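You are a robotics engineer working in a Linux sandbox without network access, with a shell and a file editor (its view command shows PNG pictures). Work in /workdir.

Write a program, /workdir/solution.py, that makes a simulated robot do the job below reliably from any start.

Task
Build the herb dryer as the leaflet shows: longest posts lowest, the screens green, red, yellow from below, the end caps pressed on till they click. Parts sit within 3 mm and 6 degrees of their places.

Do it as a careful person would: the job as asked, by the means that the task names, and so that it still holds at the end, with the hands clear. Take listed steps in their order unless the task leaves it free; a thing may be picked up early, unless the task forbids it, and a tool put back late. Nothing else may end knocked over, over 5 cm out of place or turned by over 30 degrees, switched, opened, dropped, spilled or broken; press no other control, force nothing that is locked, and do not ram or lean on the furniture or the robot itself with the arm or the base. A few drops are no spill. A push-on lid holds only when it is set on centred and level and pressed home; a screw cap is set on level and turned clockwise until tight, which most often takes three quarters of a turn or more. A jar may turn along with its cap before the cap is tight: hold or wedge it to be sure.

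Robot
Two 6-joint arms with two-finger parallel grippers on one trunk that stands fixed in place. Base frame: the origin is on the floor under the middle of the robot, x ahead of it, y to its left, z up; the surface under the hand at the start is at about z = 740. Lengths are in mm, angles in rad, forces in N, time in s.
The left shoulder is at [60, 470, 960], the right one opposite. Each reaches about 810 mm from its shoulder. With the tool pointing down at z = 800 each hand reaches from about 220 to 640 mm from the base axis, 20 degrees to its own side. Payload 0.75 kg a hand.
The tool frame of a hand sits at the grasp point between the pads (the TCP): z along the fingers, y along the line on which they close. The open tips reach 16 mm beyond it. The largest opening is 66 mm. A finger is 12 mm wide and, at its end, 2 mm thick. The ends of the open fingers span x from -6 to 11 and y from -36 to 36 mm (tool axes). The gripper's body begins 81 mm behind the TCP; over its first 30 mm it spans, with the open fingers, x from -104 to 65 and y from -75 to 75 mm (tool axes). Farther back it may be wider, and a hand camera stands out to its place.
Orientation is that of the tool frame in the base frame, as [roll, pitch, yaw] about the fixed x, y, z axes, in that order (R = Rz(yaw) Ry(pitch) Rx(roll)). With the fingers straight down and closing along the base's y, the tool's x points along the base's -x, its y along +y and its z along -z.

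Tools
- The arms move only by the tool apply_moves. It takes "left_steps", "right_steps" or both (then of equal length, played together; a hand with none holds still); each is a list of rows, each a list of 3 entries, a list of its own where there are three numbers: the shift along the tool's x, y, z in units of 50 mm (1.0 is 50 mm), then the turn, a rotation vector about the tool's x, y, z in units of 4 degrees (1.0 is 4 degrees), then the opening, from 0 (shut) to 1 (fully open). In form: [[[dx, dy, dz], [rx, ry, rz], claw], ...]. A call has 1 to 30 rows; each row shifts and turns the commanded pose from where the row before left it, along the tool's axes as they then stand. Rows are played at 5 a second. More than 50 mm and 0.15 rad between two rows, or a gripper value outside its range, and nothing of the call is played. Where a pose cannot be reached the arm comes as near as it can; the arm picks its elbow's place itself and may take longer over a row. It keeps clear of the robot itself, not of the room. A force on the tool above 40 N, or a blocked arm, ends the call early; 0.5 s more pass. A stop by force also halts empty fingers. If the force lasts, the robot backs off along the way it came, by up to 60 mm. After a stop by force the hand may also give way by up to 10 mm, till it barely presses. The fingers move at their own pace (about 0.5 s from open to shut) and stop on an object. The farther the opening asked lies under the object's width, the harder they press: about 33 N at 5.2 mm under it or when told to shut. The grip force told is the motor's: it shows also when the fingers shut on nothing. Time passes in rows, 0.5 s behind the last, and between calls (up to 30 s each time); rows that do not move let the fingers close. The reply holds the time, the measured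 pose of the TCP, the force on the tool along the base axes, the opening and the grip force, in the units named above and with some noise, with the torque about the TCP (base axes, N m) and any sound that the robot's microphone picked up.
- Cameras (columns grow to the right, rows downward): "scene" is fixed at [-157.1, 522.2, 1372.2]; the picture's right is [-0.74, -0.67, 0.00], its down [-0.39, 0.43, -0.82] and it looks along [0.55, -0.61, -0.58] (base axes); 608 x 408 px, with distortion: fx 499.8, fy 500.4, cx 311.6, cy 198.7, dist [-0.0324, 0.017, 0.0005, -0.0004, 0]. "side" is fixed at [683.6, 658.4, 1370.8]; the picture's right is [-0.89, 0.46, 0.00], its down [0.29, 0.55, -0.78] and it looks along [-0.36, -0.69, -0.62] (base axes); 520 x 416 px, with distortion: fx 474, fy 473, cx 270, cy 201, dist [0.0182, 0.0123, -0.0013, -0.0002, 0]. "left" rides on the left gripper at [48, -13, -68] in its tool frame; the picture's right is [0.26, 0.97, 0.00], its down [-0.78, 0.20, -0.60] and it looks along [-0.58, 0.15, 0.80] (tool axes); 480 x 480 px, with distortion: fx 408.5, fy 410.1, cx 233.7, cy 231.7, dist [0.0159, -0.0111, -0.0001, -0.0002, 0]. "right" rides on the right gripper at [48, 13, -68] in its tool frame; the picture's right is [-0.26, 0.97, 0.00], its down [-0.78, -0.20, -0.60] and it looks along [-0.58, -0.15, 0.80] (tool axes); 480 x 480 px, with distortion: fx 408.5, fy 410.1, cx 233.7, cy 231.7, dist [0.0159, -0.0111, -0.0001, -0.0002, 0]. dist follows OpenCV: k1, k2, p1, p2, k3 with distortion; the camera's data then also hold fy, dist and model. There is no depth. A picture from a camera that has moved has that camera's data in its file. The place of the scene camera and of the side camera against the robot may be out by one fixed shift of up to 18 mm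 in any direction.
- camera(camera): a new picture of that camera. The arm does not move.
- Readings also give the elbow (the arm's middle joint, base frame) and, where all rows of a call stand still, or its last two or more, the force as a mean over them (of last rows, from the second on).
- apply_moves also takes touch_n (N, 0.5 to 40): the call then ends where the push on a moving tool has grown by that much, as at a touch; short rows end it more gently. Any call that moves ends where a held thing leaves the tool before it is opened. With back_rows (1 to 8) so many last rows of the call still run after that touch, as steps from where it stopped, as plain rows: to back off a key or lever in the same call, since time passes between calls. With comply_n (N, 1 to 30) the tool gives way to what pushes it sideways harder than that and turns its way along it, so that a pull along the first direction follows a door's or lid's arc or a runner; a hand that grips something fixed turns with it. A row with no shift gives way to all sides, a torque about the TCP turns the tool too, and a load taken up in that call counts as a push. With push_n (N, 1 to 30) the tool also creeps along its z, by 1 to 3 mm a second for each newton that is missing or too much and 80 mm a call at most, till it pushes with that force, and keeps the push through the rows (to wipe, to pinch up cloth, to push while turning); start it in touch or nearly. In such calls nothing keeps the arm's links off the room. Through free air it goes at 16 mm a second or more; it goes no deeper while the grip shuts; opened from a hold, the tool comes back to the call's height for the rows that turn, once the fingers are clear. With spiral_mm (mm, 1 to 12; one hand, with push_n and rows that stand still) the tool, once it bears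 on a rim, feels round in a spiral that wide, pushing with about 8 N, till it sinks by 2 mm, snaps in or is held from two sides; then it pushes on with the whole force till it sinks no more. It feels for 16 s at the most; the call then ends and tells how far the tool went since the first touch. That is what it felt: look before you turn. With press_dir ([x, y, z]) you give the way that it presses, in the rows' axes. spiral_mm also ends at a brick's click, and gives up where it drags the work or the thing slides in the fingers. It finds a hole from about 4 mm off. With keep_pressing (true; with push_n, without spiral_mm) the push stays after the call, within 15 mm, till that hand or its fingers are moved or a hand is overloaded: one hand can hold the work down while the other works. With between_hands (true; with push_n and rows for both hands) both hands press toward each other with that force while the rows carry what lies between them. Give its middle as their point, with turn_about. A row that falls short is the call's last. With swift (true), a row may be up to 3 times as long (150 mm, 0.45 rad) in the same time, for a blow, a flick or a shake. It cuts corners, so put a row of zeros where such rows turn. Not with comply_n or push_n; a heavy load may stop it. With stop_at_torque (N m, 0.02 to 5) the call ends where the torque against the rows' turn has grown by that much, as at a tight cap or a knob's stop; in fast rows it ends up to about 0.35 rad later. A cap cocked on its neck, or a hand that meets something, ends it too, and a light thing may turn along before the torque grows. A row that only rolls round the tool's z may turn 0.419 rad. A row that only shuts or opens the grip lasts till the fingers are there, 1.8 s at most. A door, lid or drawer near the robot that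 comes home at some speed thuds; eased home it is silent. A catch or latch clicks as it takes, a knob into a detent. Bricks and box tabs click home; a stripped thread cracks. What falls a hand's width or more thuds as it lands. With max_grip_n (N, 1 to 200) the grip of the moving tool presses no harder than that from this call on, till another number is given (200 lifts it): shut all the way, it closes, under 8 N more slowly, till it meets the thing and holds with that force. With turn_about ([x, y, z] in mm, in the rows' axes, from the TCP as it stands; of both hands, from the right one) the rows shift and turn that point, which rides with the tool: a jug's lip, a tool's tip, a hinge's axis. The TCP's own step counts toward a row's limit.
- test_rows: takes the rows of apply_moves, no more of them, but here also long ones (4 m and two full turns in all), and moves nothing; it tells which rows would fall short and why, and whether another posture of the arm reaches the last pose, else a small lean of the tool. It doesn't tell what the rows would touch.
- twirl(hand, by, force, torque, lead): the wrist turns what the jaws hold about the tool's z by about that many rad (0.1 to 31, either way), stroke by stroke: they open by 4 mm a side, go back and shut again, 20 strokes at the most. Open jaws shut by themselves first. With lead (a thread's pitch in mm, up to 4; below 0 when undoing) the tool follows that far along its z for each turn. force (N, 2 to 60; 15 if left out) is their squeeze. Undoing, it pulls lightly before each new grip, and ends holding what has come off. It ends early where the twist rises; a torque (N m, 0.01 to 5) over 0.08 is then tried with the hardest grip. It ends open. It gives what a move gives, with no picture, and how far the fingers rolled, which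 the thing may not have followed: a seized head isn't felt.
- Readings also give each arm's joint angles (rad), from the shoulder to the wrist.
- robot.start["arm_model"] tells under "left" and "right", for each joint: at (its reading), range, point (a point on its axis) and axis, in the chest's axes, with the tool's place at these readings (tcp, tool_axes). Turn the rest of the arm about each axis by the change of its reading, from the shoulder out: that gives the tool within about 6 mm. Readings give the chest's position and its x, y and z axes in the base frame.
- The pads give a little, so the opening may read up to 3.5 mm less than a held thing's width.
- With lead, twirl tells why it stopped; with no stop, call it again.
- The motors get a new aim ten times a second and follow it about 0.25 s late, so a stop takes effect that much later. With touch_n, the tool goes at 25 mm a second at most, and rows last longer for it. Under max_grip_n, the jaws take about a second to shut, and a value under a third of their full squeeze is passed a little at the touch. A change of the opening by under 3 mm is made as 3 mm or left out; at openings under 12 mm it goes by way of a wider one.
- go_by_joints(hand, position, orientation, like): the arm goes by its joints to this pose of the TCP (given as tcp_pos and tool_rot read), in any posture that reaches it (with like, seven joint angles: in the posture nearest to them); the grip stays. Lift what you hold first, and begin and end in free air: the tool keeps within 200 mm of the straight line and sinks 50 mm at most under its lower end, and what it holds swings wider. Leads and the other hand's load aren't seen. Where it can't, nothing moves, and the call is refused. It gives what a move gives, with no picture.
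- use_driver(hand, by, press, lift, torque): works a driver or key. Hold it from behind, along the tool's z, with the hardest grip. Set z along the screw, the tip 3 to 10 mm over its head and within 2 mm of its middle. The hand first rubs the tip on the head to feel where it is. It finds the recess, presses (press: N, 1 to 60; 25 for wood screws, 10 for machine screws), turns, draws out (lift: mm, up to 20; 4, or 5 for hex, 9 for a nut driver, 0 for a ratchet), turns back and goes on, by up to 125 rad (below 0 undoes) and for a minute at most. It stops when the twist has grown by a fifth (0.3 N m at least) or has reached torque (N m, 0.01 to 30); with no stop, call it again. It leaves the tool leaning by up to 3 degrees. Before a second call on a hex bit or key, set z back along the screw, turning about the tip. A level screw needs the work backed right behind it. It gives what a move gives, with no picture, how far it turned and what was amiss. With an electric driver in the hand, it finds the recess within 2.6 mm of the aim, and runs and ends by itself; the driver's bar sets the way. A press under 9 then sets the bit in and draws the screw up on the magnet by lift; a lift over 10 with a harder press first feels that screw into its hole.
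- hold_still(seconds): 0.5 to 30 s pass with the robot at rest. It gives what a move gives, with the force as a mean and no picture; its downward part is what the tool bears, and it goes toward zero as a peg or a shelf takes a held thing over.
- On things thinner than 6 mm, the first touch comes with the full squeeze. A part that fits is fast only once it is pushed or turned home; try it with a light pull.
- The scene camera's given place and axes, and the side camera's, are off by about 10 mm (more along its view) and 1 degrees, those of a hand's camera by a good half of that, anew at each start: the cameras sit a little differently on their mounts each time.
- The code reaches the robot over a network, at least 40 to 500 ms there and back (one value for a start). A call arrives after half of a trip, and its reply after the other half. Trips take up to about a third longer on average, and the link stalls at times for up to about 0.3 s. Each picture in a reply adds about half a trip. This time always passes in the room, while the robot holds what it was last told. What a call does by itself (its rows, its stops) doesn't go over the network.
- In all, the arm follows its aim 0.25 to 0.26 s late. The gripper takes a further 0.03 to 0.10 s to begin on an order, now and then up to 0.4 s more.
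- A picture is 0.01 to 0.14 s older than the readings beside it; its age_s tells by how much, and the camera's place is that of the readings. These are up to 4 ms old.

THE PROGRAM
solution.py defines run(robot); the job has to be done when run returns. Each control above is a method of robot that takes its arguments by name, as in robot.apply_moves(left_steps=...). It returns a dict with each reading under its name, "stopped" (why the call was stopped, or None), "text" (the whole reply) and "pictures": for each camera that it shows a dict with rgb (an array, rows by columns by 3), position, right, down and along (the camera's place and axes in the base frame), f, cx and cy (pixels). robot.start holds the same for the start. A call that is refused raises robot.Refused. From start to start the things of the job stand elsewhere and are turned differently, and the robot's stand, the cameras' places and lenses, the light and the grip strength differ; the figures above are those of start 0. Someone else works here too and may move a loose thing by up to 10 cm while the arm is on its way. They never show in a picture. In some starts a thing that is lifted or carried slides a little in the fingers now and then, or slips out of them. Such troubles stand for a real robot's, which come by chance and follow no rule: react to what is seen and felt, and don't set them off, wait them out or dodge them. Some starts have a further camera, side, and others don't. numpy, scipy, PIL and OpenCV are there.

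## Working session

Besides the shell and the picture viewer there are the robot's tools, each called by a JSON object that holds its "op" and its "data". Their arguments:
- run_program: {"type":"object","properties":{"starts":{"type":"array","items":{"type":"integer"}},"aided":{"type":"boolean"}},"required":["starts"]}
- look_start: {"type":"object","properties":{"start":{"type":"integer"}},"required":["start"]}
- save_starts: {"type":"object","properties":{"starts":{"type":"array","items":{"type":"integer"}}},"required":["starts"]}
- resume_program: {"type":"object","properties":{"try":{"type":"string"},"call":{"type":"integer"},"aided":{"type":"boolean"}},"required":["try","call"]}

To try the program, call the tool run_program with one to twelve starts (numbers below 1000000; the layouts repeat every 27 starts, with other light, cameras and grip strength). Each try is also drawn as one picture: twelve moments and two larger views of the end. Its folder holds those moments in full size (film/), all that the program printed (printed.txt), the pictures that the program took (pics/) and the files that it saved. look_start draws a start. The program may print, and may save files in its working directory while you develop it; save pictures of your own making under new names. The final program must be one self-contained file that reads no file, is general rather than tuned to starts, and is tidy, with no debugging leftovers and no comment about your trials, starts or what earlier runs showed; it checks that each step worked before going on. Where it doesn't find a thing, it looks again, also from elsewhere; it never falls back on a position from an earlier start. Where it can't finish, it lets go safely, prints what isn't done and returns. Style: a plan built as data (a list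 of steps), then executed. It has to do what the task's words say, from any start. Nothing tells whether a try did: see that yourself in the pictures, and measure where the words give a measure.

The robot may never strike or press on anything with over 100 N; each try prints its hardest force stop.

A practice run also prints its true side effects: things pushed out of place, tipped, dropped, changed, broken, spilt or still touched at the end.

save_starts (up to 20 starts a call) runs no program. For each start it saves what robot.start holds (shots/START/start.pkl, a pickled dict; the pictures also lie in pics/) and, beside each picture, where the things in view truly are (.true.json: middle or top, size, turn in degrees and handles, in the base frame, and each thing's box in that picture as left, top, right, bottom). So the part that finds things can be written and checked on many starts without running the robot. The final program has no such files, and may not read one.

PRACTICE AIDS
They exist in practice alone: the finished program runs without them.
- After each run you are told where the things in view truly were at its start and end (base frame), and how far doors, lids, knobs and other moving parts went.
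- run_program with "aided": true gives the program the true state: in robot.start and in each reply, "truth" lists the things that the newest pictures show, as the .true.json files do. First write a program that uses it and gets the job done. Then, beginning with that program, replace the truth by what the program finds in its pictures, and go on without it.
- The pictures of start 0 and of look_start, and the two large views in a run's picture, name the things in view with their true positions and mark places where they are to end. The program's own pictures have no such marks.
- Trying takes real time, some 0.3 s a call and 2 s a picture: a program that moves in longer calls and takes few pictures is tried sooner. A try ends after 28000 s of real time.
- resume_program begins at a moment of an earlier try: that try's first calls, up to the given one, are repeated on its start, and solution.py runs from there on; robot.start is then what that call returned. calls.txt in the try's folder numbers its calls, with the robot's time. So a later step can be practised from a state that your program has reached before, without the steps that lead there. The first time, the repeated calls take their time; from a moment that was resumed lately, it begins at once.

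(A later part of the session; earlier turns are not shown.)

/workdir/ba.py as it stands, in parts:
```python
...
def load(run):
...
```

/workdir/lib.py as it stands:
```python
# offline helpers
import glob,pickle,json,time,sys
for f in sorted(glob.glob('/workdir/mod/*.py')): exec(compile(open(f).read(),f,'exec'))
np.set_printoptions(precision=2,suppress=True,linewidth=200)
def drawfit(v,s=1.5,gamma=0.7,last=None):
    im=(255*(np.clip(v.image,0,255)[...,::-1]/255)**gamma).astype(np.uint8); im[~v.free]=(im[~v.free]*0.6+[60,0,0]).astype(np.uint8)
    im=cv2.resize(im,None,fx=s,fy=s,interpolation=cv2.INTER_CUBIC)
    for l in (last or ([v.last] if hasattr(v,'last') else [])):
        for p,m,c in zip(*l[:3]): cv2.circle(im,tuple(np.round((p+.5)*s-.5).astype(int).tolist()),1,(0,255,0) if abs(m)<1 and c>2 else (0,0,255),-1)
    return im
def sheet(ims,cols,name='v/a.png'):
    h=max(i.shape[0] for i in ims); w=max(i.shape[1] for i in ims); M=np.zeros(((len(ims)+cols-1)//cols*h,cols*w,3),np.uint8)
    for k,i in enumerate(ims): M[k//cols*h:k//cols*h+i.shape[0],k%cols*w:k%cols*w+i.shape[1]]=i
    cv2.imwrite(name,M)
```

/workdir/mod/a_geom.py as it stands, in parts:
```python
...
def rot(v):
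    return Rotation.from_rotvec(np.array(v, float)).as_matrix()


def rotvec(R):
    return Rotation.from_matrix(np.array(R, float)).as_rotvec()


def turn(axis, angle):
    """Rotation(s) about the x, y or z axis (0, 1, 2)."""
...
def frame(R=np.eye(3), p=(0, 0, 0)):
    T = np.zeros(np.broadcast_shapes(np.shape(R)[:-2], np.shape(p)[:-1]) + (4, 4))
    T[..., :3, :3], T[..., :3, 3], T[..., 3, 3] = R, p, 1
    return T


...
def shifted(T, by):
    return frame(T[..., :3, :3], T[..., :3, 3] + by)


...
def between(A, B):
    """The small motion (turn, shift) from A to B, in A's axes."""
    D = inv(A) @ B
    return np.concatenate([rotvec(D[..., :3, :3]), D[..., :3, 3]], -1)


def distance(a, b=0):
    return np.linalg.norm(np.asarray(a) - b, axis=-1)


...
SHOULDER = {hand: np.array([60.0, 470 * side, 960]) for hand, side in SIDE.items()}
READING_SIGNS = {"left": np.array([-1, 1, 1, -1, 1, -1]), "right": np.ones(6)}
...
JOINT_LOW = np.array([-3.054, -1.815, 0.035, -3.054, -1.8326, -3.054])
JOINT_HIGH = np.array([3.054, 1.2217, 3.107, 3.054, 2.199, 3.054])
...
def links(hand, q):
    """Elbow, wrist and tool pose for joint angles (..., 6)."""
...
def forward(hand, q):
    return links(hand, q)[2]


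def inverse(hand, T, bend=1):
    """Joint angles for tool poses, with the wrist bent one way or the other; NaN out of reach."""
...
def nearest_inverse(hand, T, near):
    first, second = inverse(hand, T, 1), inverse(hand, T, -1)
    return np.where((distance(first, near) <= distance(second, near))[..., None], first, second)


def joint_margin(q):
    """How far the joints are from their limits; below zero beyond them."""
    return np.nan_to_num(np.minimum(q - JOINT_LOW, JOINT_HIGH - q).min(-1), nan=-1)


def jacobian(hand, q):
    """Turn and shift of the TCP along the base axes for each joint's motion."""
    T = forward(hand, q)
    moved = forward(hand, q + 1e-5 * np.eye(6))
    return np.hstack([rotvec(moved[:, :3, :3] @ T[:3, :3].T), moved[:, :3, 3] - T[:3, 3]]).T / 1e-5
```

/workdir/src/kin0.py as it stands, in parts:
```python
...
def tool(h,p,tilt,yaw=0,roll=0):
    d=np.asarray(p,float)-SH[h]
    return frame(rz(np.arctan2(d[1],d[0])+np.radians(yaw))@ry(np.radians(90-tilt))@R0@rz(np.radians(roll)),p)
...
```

```bash
cd /workdir; cat > t8.py <<'E'
import pickle,numpy as np,matplotlib
E
python - <<'E'
import pickle,numpy as np
np.set_printoptions(precision=1,suppress=True,linewidth=200)
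R=pickle.load(open('/workdir/runs/008_start0/steps.pkl','rb'))
for t,d,aim,q0,q,tm in R[:4]+R[4:24:2]+R[24:64]+R[84:104]+R[124:]:
    print(t,int(d[np.abs(d).argmax()]),'dq',' '.join('%5.1f'%x for x in (q-q0)*1e3),'| lag',' '.join('%5.1f'%x for x in (q-aim)*1e3))
E
```

```text
zero 0 dq   0.1   2.0   0.5  -1.6  -1.4   2.5 | lag   2.1   7.9  -7.1   4.5   9.8  -3.6
zero 0 dq  -0.1  -0.1   1.3  -0.0  -0.7  -0.0 | lag   2.0   7.8  -5.7   4.5   9.1  -3.6
zero 0 dq  -0.1   0.6   0.4  -0.0  -0.3  -0.0 | lag   1.9   8.4  -5.4   4.5   8.8  -3.6
zero 0 dq  -0.1   0.7  -0.3   0.0   0.7  -0.0 | lag   1.8   9.1  -5.7   4.5   9.4  -3.7
j1 2 dq   0.0   0.8   0.7  -2.4  -0.3   3.9 | lag  -0.1   9.9  -5.0   2.1   9.1   0.2
j1 2 dq   3.3  -0.8   1.2  -3.4  -0.7   5.2 | lag  -0.9   9.4  -3.3  -3.1   8.2   7.9
j1 2 dq   0.2   0.3   0.7   0.1  -2.0   0.5 | lag  -4.0  10.2  -2.4  -2.6   2.8   3.2
j1 2 dq   0.3  -0.3   1.3   2.4   3.9  -5.8 | lag  -3.7  10.8  -0.9  -0.5   6.5  -0.7
j1 2 dq   3.6   0.1   0.2  -2.3   0.0   4.9 | lag  -0.9  11.5  -2.0  -2.7   7.4   5.1
j1 -2 dq   0.2   0.3   0.0   0.0  -0.2   0.1 | lag   0.9  11.7  -1.3  -4.5   8.1   6.7
j1 -2 dq  -1.5   0.1  -0.1   2.0   0.3  -3.4 | lag   3.7  12.3  -1.8  -2.5   9.7   1.6
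j1 -2 dq  -1.3   0.5  -0.7  -1.5  -0.4   2.7 | lag   3.4  13.1  -3.1  -0.4   9.5   0.2
j1 -2 dq  -0.9   0.9  -0.3  -0.2  -0.5  -0.8 | lag   6.5  14.3  -3.2  -6.3   9.0   6.8
j1 -2 dq  -2.9  -0.3   1.0   2.5  -0.3  -3.7 | lag   4.7  14.0  -1.9  -0.6   9.3  -2.3
j2 8 dq  -0.9   1.8   1.2  -1.3 -10.1   0.8 | lag   5.4   8.7  -2.2  -6.1   0.7   4.1
j2 8 dq  -0.1   6.6   0.2   2.0  -0.1  -3.2 | lag   5.2   7.2  -2.0  -4.1   0.5   0.9
j2 8 dq  -0.3  10.2   0.1  -3.2   2.5   6.8 | lag   5.0   9.4  -1.9  -7.3   3.0   7.8
j2 8 dq  -0.1   6.2   0.2  -0.2   1.4  -0.4 | lag   4.8   7.6  -1.7  -7.5   4.5   7.4
j2 8 dq  -0.2   5.0   5.3   1.2  -3.1  -3.1 | lag   4.6   4.6   3.6  -6.3   1.4   4.2
j2 8 dq  -0.4   5.8   2.2   0.8  -5.3  -1.4 | lag   4.2   2.4   5.7  -5.5  -3.9   2.8
j2 8 dq  -0.7  12.2  -0.3   1.4   1.7  -2.2 | lag   3.5   6.6   5.4  -4.1  -2.3   0.7
j2 8 dq  -0.1  11.3   0.7  -4.0   8.6   9.1 | lag   3.4   9.9   6.1  -8.1   6.3   9.8
j2 8 dq   0.0   8.5  -1.1  -1.1  -0.5   0.5 | lag   3.4  10.4   5.0  -9.2   5.8  10.3
j2 8 dq   0.1   5.2  -0.1  -0.1  -0.8  -0.7 | lag   3.6   7.6   4.9  -9.2   5.0   9.6
j2 -8 dq  -0.8   1.4  -0.8   9.7   0.9  -4.9 | lag   2.8  17.0   4.1   0.4   5.9   4.7
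j2 -8 dq  -0.5   0.4  -0.9   1.1  -0.4  -1.6 | lag   2.3  25.4   3.2   1.5   5.5   3.1
j2 -8 dq  -0.1  -0.7   1.0  -2.1  -4.5  -0.1 | lag   2.2  32.7   4.3  -0.6   1.0   3.0
j2 -8 dq   0.3   0.0   0.0  -1.8   3.7  -0.0 | lag   2.5  40.7   4.3  -2.4   4.7   3.0
j2 -8 dq  -1.5  -0.4  -0.4   8.5   0.7  -6.6 | lag   1.1  48.3   3.9   6.1   5.4  -3.6
j2 -8 dq  -0.2  -0.9  -0.0  -3.7  -0.9  -0.4 | lag   0.9  55.4   3.9   2.3   4.6  -4.0
j2 -8 dq  -0.0  -5.4  -0.9   1.6   0.2   0.2 | lag   0.9  57.9   3.0   3.9   4.7  -3.8
j2 -8 dq  -0.3  -5.6  -0.7   4.5  -0.0  -2.1 | lag   0.6  60.4   2.3   8.5   4.7  -5.9
j2 -8 dq  -0.1 -11.4  -0.6  -4.4   4.5  -0.2 | lag   0.5  57.0   1.7   4.0   9.2  -6.1
j2 -8 dq  -0.1 -12.0  -1.7   2.3  -4.3  -0.2 | lag   0.4  53.0   0.0   6.3   4.9  -6.3
j3 5 dq  -0.1  -0.3  -0.3  -2.0  -0.2  -0.1 | lag   0.4  52.7  -5.2   4.3   4.7  -6.4
j3 5 dq  -0.1  -0.7   8.7  -1.8  -6.0   0.7 | lag   0.3  52.1  -1.6   2.6  -1.3  -5.6
j3 5 dq  -0.1  -1.1   4.7   6.4   2.3  -1.3 | lag   0.2  51.0  -1.9   8.9   1.0  -6.9
j3 5 dq   0.2  -0.4   3.1  -0.1  -0.2  -0.7 | lag   0.3  50.6  -3.8   8.8   0.8  -7.7
j3 5 dq  -0.5  -0.7   9.8  -0.4  -2.3   0.0 | lag  -0.1  49.9   1.0   8.4  -1.6  -7.6
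j3 5 dq   0.2  -0.3   0.3  -0.1   5.8   0.1 | lag   0.1  49.5  -3.7   8.3   4.3  -7.5
j3 5 dq  -0.0  -0.5   1.5  -0.8   0.3  -0.5 | lag   0.1  49.0  -7.1   7.5   4.5  -8.0
j3 5 dq  -0.4  -0.5   7.3  -1.2  -1.7   0.4 | lag  -0.3  48.6  -4.9   6.3   2.8  -7.6
j3 5 dq   0.6   0.0   6.0  -0.4  -0.9   0.5 | lag   0.3  48.6  -3.9   5.9   1.8  -7.1
j3 5 dq  -0.6  -0.6   5.5  -1.7   0.7  -0.4 | lag  -0.2  48.0  -3.3   4.2   2.5  -7.6
j3 -5 dq  -0.1  -0.4   0.2   0.0   1.9  -0.0 | lag  -0.3  47.6   1.9   4.2   4.4  -7.6
j3 -5 dq   0.3  -1.1   0.7  -1.6  -3.0   7.3 | lag  -0.1  46.5   7.6   2.6   1.4  -0.3
j3 -5 dq  -0.2  -0.6  -4.5   0.2   7.1   0.6 | lag  -0.3  45.9   8.0   2.8   8.5   0.3
j3 -5 dq  -0.1  -0.1  -2.8   3.2  -0.7  -2.3 | lag  -0.4  45.8  10.2   6.0   7.7  -2.0
j3 -5 dq   0.2  -1.3   0.2  -3.0  -8.6   0.8 | lag  -0.2  44.5  15.4   3.0  -0.8  -1.2
j3 -5 dq   0.0  -0.5  -0.7  -0.5   1.9   1.2 | lag  -0.2  43.9  19.7   2.5   1.1  -0.0
j3 -5 dq  -0.3   0.2  -8.5  -6.8   3.5   3.1 | lag  -0.5  44.1  16.2  -4.3   4.6   3.1
j3 -5 dq   0.3  -0.2  -4.2  -0.2  -1.8  -0.7 | lag  -0.2  44.0  17.0  -4.5   2.8   2.4
j3 -5 dq  -0.1  -0.1  -5.3   1.8  -0.9   0.0 | lag  -0.4  43.8  16.7  -2.7   1.9   2.4
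j3 -5 dq  -0.1  -1.5  -8.3   3.5   4.7  -0.2 | lag  -0.4  42.3  13.4   0.8   6.6   2.2
j5 3 dq  -0.1  -0.0  -0.5   0.5  -0.0  -1.3 | lag   0.0  36.4   1.8   6.1   4.9  -3.8
j5 3 dq   0.0  -0.1  -0.6   0.0   0.9  -0.0 | lag   0.0  36.2   1.2   6.2   2.8  -3.9
j5 3 dq   0.5   0.2  -0.5  -0.8   8.2   1.1 | lag   0.5  36.4   0.8   5.4   8.0  -2.8
j5 3 dq   0.1  -0.3  -0.0  -1.2  -0.2   0.5 | lag   0.7  36.1   0.8   4.2   4.8  -2.3
j5 3 dq  -0.1  -0.5   2.5  -0.1  -1.7  -0.4 | lag   0.6  35.7   3.3   4.1   0.1  -2.7
j5 3 dq  -0.0  -0.4   0.6  -1.7   4.4   0.7 | lag   0.6  35.2   3.9   2.4   1.5  -2.0
j5 3 dq   0.0  -0.2  -0.0   0.0   0.1  -0.0 | lag   0.6  35.0   3.8   2.4  -1.4  -2.0
j5 3 dq   0.1  -0.1  -0.0  -0.6   1.8   0.3 | lag   0.7  34.9   3.8   1.9  -2.7  -1.7
j5 3 dq  -0.1  -0.2   0.2  -0.0   0.1  -0.0 | lag   0.6  34.8   4.1   1.8  -5.6  -1.8
j5 3 dq  -0.3  -0.1   3.0   0.0   0.7  -0.1 | lag   0.3  34.7   7.1   1.9  -7.8  -1.9
j5 -3 dq   0.1  -0.6   0.5  -1.0   4.5  -0.4 | lag   0.4  34.1   7.6   0.8  -0.4  -2.3
j5 -3 dq   0.1  -0.5   0.0  -0.2   2.6   0.1 | lag   0.5  33.7   7.6   0.7   5.3  -2.2
j5 -3 dq  -0.1   0.1  -1.3   1.2  -4.6   0.3 | lag   0.3  33.8   6.3   1.9   3.6  -1.9
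j5 -3 dq  -0.0  -0.7   1.1   3.7  -4.5  -0.6 | lag   0.3  33.0   7.4   5.6   2.1  -2.5
j5 -3 dq   0.1  -0.0  -0.7  -3.2  -0.0   0.0 | lag   0.4  33.0   6.7   2.4   5.1  -2.5
j5 -3 dq  -0.2   0.4  -1.1  -0.1  -0.1  -0.1 | lag   0.2  33.4   5.6   2.3   8.0  -2.5
j5 -3 dq   0.4  -0.6  -1.0  -4.8  -8.4   0.8 | lag   0.6  32.8   4.6  -2.5   2.6  -1.8
j5 -3 dq  -0.2  -0.3   0.5  -0.6  -1.1   1.1 | lag   0.4  32.5   5.1  -3.1   4.5  -0.6
j5 -3 dq  -0.2   0.3   0.1   4.8  -2.5   0.2 | lag   0.2  32.8   5.2   1.6   4.9  -0.4
j5 -3 dq   0.2  -0.3  -0.0   0.3   0.1  -0.1 | lag   0.3  32.5   5.2   2.0   8.1  -0.5
jump 30 dq  -0.1   4.5   2.4  -0.6  -6.1   1.3 | lag   0.8   4.6   3.7   2.0  -1.5   2.9
jump -30 dq  -0.3   0.9   0.4  -0.9  -0.1   0.3 | lag   0.5  35.5   4.1   1.1  -1.6   3.1
jump 30 dq   0.5  -0.6   1.8  -2.1   0.8   1.2 | lag   1.0   4.9   5.9  -1.1  -0.8   4.4
jump -30 dq  -0.5   0.3   0.3  -1.5   9.3  -1.1 | lag   0.5  35.2   6.2  -2.6   8.4   3.3
jump 30 dq  -0.1   2.2  -1.1   3.6  -2.7  -3.8 | lag   0.4   7.4   5.1   1.0   5.8  -0.5
jump -30 dq  -0.8   0.3  -0.2  -0.1  -0.2  -2.1 | lag  -0.4  37.7   4.9   0.9   5.6  -2.6
jump 30 dq  -0.1   0.9  -0.5  -1.5  -0.8   0.6 | lag  -0.5   8.7   4.4  -0.6   4.8  -2.0
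jump -30 dq   0.1   0.8   0.4   6.9  -2.5  -2.0 | lag  -0.4  39.4   4.8   6.3   2.3  -4.0
tiny 1 dq   0.1  -0.2  -0.0  -1.5   0.1   0.6 | lag  -0.3  39.3   4.8   4.8   1.4  -3.4
tiny 1 dq   0.0  -0.3   0.3  -1.9   0.2  -0.1 | lag  -0.3  38.9   5.0   2.8   0.6  -3.4
tiny 1 dq   0.0  -0.3  -0.0   0.0   0.2  -0.0 | lag  -0.3  38.6   5.0   2.8  -0.2  -3.4
tiny 1 dq   0.0  -0.2  -0.0   0.0   0.1  -0.0 | lag  -0.3  38.4   5.0   2.8  -1.1  -3.5
tiny 1 dq  -0.3  -0.4   0.5  -0.1  -0.1  -0.1 | lag  -0.6  38.0   5.5   2.8  -2.2  -3.6
tiny 1 dq  -0.1  -0.5   0.8  -0.0  -0.5  -0.0 | lag  -0.7  37.4   6.2   2.7  -3.7  -3.6
tiny 1 dq  -0.1  -0.2   0.2  -0.0   0.1  -0.0 | lag  -0.8  37.3   6.5   2.7  -4.6  -3.6
tiny 1 dq   0.2  -0.7   0.3  -0.4   9.4   0.2 | lag  -0.7  36.6   6.8   2.3   3.8  -3.4
tiny 1 dq   0.0  -0.4  -0.4   0.0   0.8  -0.0 | lag  -0.7  36.2   6.4   2.3   3.6  -3.4
tiny 1 dq   0.1   0.2  -0.8   0.0   0.7   0.0 | lag  -0.5  36.4   5.6   2.3   3.4  -3.4
```

```bash
cd /workdir
python - <<'E'
s=open('mod/a_geom.py').read()
old=s[s.index("def jacobian"):]
new='''def jacobian(hand, q, held=np.eye(4)):
    """Turn and shift along the base axes, for each joint's motion, of a pose that rides on the tool."""
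    T, moved = forward(hand, q) @ held, forward(hand, q + 1e-5 * np.eye(6)) @ held
    return motion(T, moved).T / 1e-5
'''
s=s.replace(old,new)
s=s.replace('''def distance(a, b=0):''','''def motion(A, B):
    """The small motion (turn, shift) from A to B, along the base axes."""
    return np.concatenate([rotvec(B[..., :3, :3] @ A[:3, :3].T), B[..., :3, 3] - A[:3, 3]], -1)


def distance(a, b=0):''')
open('mod/a_geom.py','w').write(s)
E
cat > mod/c_arm.py <<'E'


# ---------------------------------------------------------------- one arm

FULL_OPENING = 66.0
LAG = np.array([[-2, 7, -3, -3, -1, -3], [3, 50, 13, 3, 6, 3]]) / 1000     # reading less aim: rising, falling
FINE = np.array([0.5, 0.5, 0.7, 2, 1.5, 3]) / 1000                         # joint errors not worth a move
DOUBT = np.array([[1, 2, 3, 2, 3, 3], [1.5, 6, 5, 3, 3.5, 3]]) / 1000      # scatter of a step: onward, reversed
SUBSETS = np.array(list(product((0, 1), repeat=6)))


class Trouble(Exception):
    """A step did not go as planned."""


class Arm:
    """Moves one arm along joint paths, making up for its friction and for the errors of its readings."""

    def __init__(self, robot, hand):
        self.robot, self.hand = robot, hand
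        self.offsets, self.base = np.zeros(6), np.zeros(3)
        self.lag, self.way = LAG.copy(), np.zeros(6)
        self.opening = FULL_OPENING
        self.note(robot.start)
        self.aim = self.q.copy()

    def note(self, reply):
        hand = self.hand
        roll, pitch, yaw = reply[hand + "_tool_rot"]
        self.reading = frame(turn(2, yaw) @ turn(1, pitch) @ turn(0, roll), reply[hand + "_tcp_pos"])
        q = np.delete(reply[hand + "_joint angles"], 2) * READING_SIGNS[hand]
        weights = np.array([300, 300, 300, 10, 10, 10])
        A = np.vstack([weights[:, None] * jacobian(hand, q), 300 * np.eye(6)])
        error = np.r_[weights * motion(forward(hand, q), self.reading), np.zeros(6)]
        self.q = q + np.linalg.lstsq(A, error, rcond=None)[0]
        self.force = np.array(reply[hand + "_contact_force"])
        self.width = reply[hand + "_grip_width"]
        self.reply = reply

    def pose(self, q=None):
        """Where the tool truly is at these readings."""
        return shifted(forward(self.hand, (self.q if q is None else q) + self.offsets), self.base)

    def solve(self, T, bend):
        """The readings at which the tool is truly at T."""
        return inverse(self.hand, shifted(T, -self.base), bend) - self.offsets

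    def solve_near(self, T, q=None):
        near = (self.q if q is None else q) + self.offsets
        return nearest_inverse(self.hand, shifted(T, -self.base), near) - self.offsets

    def lags(self, q):
        """Reading less aim, rising and falling; the shoulder's grows with the reach."""
        reach = distance(links(self.hand, q)[1][:2], SHOULDER[self.hand][:2]) - 450
        return self.lag + np.outer([1.5e-5, 1e-4], [0, reach, 0, 0, 0, 0])

    def aims_for(self, path):
        """Aims that lead the joints through the path, and which joints move."""
        at, aim, moved, aims = self.q, self.aim, np.zeros(6, bool), []
        for q in path:
            moves = np.abs(q - at) > FINE
            self.way, moved = np.where(moves, np.sign(q - at), self.way), moved | moves
            lag = np.where(self.way > 0, *self.lags(q))
            if not aims and len(path) > 1:
                aims.append(np.where(moves, at - lag, aim))
            aim, at = np.where(moves, q - lag, aim), np.where(moves, q, at)
            aims.append(aim)
        return list(np.clip(aims, JOINT_LOW + 0.005, JOINT_HIGH - 0.005)), moved

    def learn_lag(self, moved):
        surprise = self.q - self.aim - self.lags(self.q)
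        self.lag += 0.5 * np.clip(surprise, -0.02, 0.02) * (moved & (self.way == [[1], [-1]]))

    def play(self, aims, **options):
        """Sends rows that lead through the aims; returns why the robot stopped, if it did."""
        fine = [self.aim]
        for aim in aims:
            step = between(forward(self.hand, fine[-1]), forward(self.hand, aim))
            count = int(max(distance(step[3:]) / 44, distance(step[:3]) / 0.13)) + 1
            fine += list(np.linspace(fine[-1], aim, count + 1)[1:])
        poses, claw = forward(self.hand, np.array(fine)), float(self.opening / FULL_OPENING)
        rows = [[(step[3:] / 50).tolist(), (np.degrees(step[:3]) / 4).tolist(), claw]
                for step in between(poses[:-1], poses[1:])]
        for first in range(0, len(rows), 30):
            self.note(self.robot.apply_moves(**{self.hand + "_steps": rows[first:first + 30]}, **options))
            if self.reply["stopped"]:
                break
        self.aim = aims[-1]
        return self.reply["stopped"]

    def follow(self, path, free=True, **options):
        """Goes through the joint path; in free air it learns the lag from where the joints end."""
        aims, moved = self.aims_for(path)
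        stopped = self.play(aims, **options)
        if free and not stopped:
            self.learn_lag(moved)
        return stopped

    def line(self, T, step=20.0):
        """The joint path on which the tool goes straight to T."""
        start = self.pose()
        turning, shift = rotvec(start[:3, :3].T @ T[:3, :3]), T[:3, 3] - start[:3, 3]
        count = int(min(max(distance(shift) / step, distance(turning) / 0.06), 25)) + 1
        path = [self.q]
        for share in np.arange(1, count + 1) / count:
            goal = frame(start[:3, :3] @ rot(share * turning), start[:3, 3] + share * shift)
            path.append(self.solve_near(goal, path[-1]))
            if joint_margin(path[-1]) < -0.01:
                raise Trouble("out of reach")
        return path[1:]

    def go(self, T, step=20.0, **options):
        return self.follow(self.line(T, step), **options)

    def trim(self, held, goal, weights, **options):
        """A small move of a pose that rides on the tool toward its goal, by the joints that follow best."""
        error = weights * motion(self.pose() @ held, goal)
        J = weights[:, None] * jacobian(self.hand, self.q + self.offsets, held)
        A = J * SUBSETS[:, None]
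        moves = np.linalg.solve(A.transpose(0, 2, 1) @ A + 20 * np.eye(6), error @ A[..., None].squeeze(-1)[..., None].squeeze(-1) if False else (error @ A)[..., None])[..., 0]
        doubt = np.where(np.sign(moves) == self.way, *DOUBT) * SUBSETS * distance(J.T)
        best = np.argmin(((moves @ J.T - error) ** 2).sum(1) + 0.5 * (doubt[1:] ** 2).sum(1).tolist().__class__([1e9]).__len__() * np.r_[1e9, (doubt[1:] ** 2).sum(1)])
        return self.follow([self.q + moves[best]], **options)

    def swing(self, q):
        """Goes by the joints through free air."""
        aim = self.aims_for([q])[0][0]
        T = forward(self.hand, aim)
        self.note(self.robot.go_by_joints(
            hand=self.hand, position=T[:3, 3].tolist(),
            orientation=Rotation.from_matrix(T[:3, :3]).as_euler("xyz").tolist(),
            like=np.insert(aim * READING_SIGNS[self.hand], 2, 0).tolist()))
        self.aim = aim
        return self.reply["stopped"]

    def grip(self, opening, **options):
        self.opening = opening
        return self.play([self.aim] * 2, **options)
E
python - <<'E'
s=open('/workdir/mod/c_arm.py').read()
a=s.index("        A = J * SUBSETS[:, None]"); b=s.index("        return self.follow([self.q + moves[best]]")
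s=s[:a]+'''        A = J * SUBSETS[:, None]
        moves = np.linalg.solve(A.transpose(0, 2, 1) @ A + 20 * np.eye(6), (error @ A)[..., None])[..., 0]
        doubt = np.where(np.sign(moves) == self.way, *DOUBT) * SUBSETS * distance(J.T)
        best = np.argmin(((moves @ J.T - error) ** 2 + 0.5 * doubt ** 2).sum(1))
'''+s[b:]
s=s.replace("repeat=6)))","repeat=6))[1:])")
open('/workdir/mod/c_arm.py','w').write(s)
E
cat tcal.py tcal2.py; cat exp/e2.py
```

```text
from lib import *
exec(open('exp/cal_data.py').read())
OFF={0:(0,0),6:(100,50),7:(0,-50),23:(50,-100)}
class R: pass
ims=[]
for st in (0,6,7,23):
    L=pickle.load(open(f'runs/004_start{st}/log.pkl','rb')); r=R(); r.start=pickle.load(open(f'shots/{st}/start.pkl','rb'))
    plate=frame(p=np.r_[np.array(OFF[st])+[460,-40],771])
    for h in SIDE:
        a=Arm(r,h); e=Eye(a); idx=[i for i,l in enumerate(L) if l['kind']=='pic' and l['h']==h]; out=[]; t0=time.time()
        def get(i):
            v=View(L[i]['pic']); v.q=nearest_inverse(h,v.told@inv(np.array(CAL[st,h][1])),L[i]['cmd']); v.width=66; e.place(v); return v
        for n,i in enumerate(idx[::4]):
            v=get(i)
            if n<3: e.sight_fingers(v)
            if n==0:
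                t1=time.time(); T=find_plate(v); out.append('find %.1fs'%(time.time()-t1)); ok=T is not None and e.sight_plate(v,plate,T@inv(plate)@v.pose)
            else: ok=e.sight_plate(v,plate)
            out.append(ok)
        x=np.array(CAL[st,h][0]); ref=lambda q:shifted(forward(h,q+np.radians(x[:6])),x[12:15])@np.array(CAL[st,h][2])
        Q=[a.solve(frame(turn(2,-.7*SIDE[h])@turn(1,np.radians(180-t))@np.eye(3),plate[:3,3]+[dx,70*SIDE[h],z]),1) for t,dx,z in ((45,46,40),(30,-46,40),(45,46,200))]
        print(st,h,out,len(e.of_fingers),'%.1fs'%(time.time()-t0),e.mount[:3,3],'rms %.2f'%np.std(e.misses(e.errors)),*[(lambda p:apply(a.pose(q)@e.mount,p)-apply(ref(q),p))([0,0,100]) for q in Q])
exec(open('tcal.py').read().split('ims=[]')[0]); ims=[]
for st,h in ((0,'right'),(7,'right'),(23,'right'),(0,'left')):
    L=pickle.load(open(f'runs/004_start{st}/log.pkl','rb')); r=R(); r.start=pickle.load(open(f'shots/{st}/start.pkl','rb'))
    a=Arm(r,h); e=Eye(a); i=[i for i,l in enumerate(L) if l['kind']=='pic' and l['h']==h][0]
    v=View(L[i]['pic']); v.q=nearest_inverse(h,v.told@inv(np.array(CAL[st,h][1])),L[i]['cmd']); v.width=66; e.place(v); e.sight_fingers(v)
    br=v.image.mean(2); plain=cv2.blur(np.abs(v.field(.5)),(9,9))<.15
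    ims.append((np.dstack([plain,np.ptp(v.image,axis=2)<.25*br,br<1.2*np.median(br[v.free])])*255).astype(np.uint8)[::2,::2]); ims.append(cv2.resize(np.dstack([np.clip(np.abs(v.field(.5))*255,0,255).astype(np.uint8)]*3),(240,240),interpolation=cv2.INTER_AREA))
    al=v.align
    def spy(*a,**k):
        f=al(*a,**k); print('  ',(v.pose@f.pose)[:3,3],'%.2f %.0f'%(f.share,f.seen),end=''); return f
    v.align=spy; find_plate(v); print()
sheet(ims,4)
import pickle
class Arm:
    def __init__(s,robot,h):
        s.robot,s.h=robot,h; s.T=readpose(robot.start,h); s.q=ik(h,s.T,readq(robot.start,h)); s.claw=1.
    def goq(s,q1,claw=None,hold=0):
        if claw is not None: s.claw=claw
        for n in range(1,200):
            Ts=[fk(s.h,s.q+(q1-s.q)*k/n) for k in range(n+1)]
            rows=[row(a,b,s.claw) for a,b in zip(Ts,Ts[1:])]
            if max(np.linalg.norm(r[0]) for r in rows)<0.9 and max(np.linalg.norm(r[1]) for r in rows)<2.0 and np.abs(q1-s.q).max()/n<0.2: break
        rows+=[[[0,0,0],[0,0,0],s.claw]]*hold
        for i in range(0,len(rows),30): r=s.robot.apply_moves(**{s.h+'_steps':rows[i:i+30]})
        s.q,s.T,s.r=q1,Ts[-1],r
        LOG.append(dict(kind='move',h=s.h,cmd=q1,r={k:v for k,v in r.items() if k!='truth'}))
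        print(s.h,np.round(s.T[:3,3]),'qerr',np.round((readq(r,s.h)-q1)*1000),'perr',np.round(readpose(r,s.h)[:3,3]-s.T[:3,3],1),r['stopped'])
        return r
    def go(s,T,**k):
        q=ik(s.h,T,s.q)
        if q is None: print('unreachable',T[:3,3]); return None
        return s.goq(q,**k)
    def pic(s,tag='',cam=None):
        p=s.robot.camera(camera=cam or s.h)['pictures'][cam or s.h]
        LOG.append(dict(kind='pic',h=s.h,tag=tag,cmd=s.q,claw=s.claw,pic=p,cam=cam or s.h))
LOG=[]
BODY=np.array([[x,y,z] for x in(-104,65) for y in(-75,75) for z in(-81,-120)]+[[0,36,16],[0,-36,16]])
def lookat(h,target,dist,tilt,yaw,roll):
    R=tool(h,target,tilt,yaw,roll)[:3,:3]
    p=np.array(target,float)-R@CAM[h][:3,2]*dist-R@CAM[h][:3,3]
    return frame(R,p)
def run(robot):
    rng=np.random.default_rng(1)
    T=robot.start['truth']; g=[t for t in T if 'green' in t['name']][0]['centre']
    c=np.array([g[0]+100,g[1]-305,768.])
    arms={h:Arm(robot,h) for h in SH}
    for h in arms: arms[h].go(tool(h,[330,380 if h=='left' else -420,1020],10))
    for h,a in arms.items():
        n=0
        while n<26:
            tg=c+np.r_[rng.uniform(-30,30),rng.uniform(-40,40),0]
            Tt=lookat(h,tg,rng.uniform(170,380),rng.uniform(-20,45),rng.uniform(-50,50),rng.uniform(-70,70) if n%3 else 0)
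            q=ik(h,Tt,a.q,0.05)
            if q is None or abs(q[3])>1.3 or q[4]<0.25: continue
            if min(apply(fk(h,a.q+(q-a.q)*k/10),BODY)[:,2].min() for k in range(11))<860: continue
            a.goq(q,hold=1); a.pic('plate'); n+=1
        a.go(tool(h,[330,380 if h=='left' else -420,1020],10))
    pickle.dump(LOG,open('log.pkl','wb'))
```

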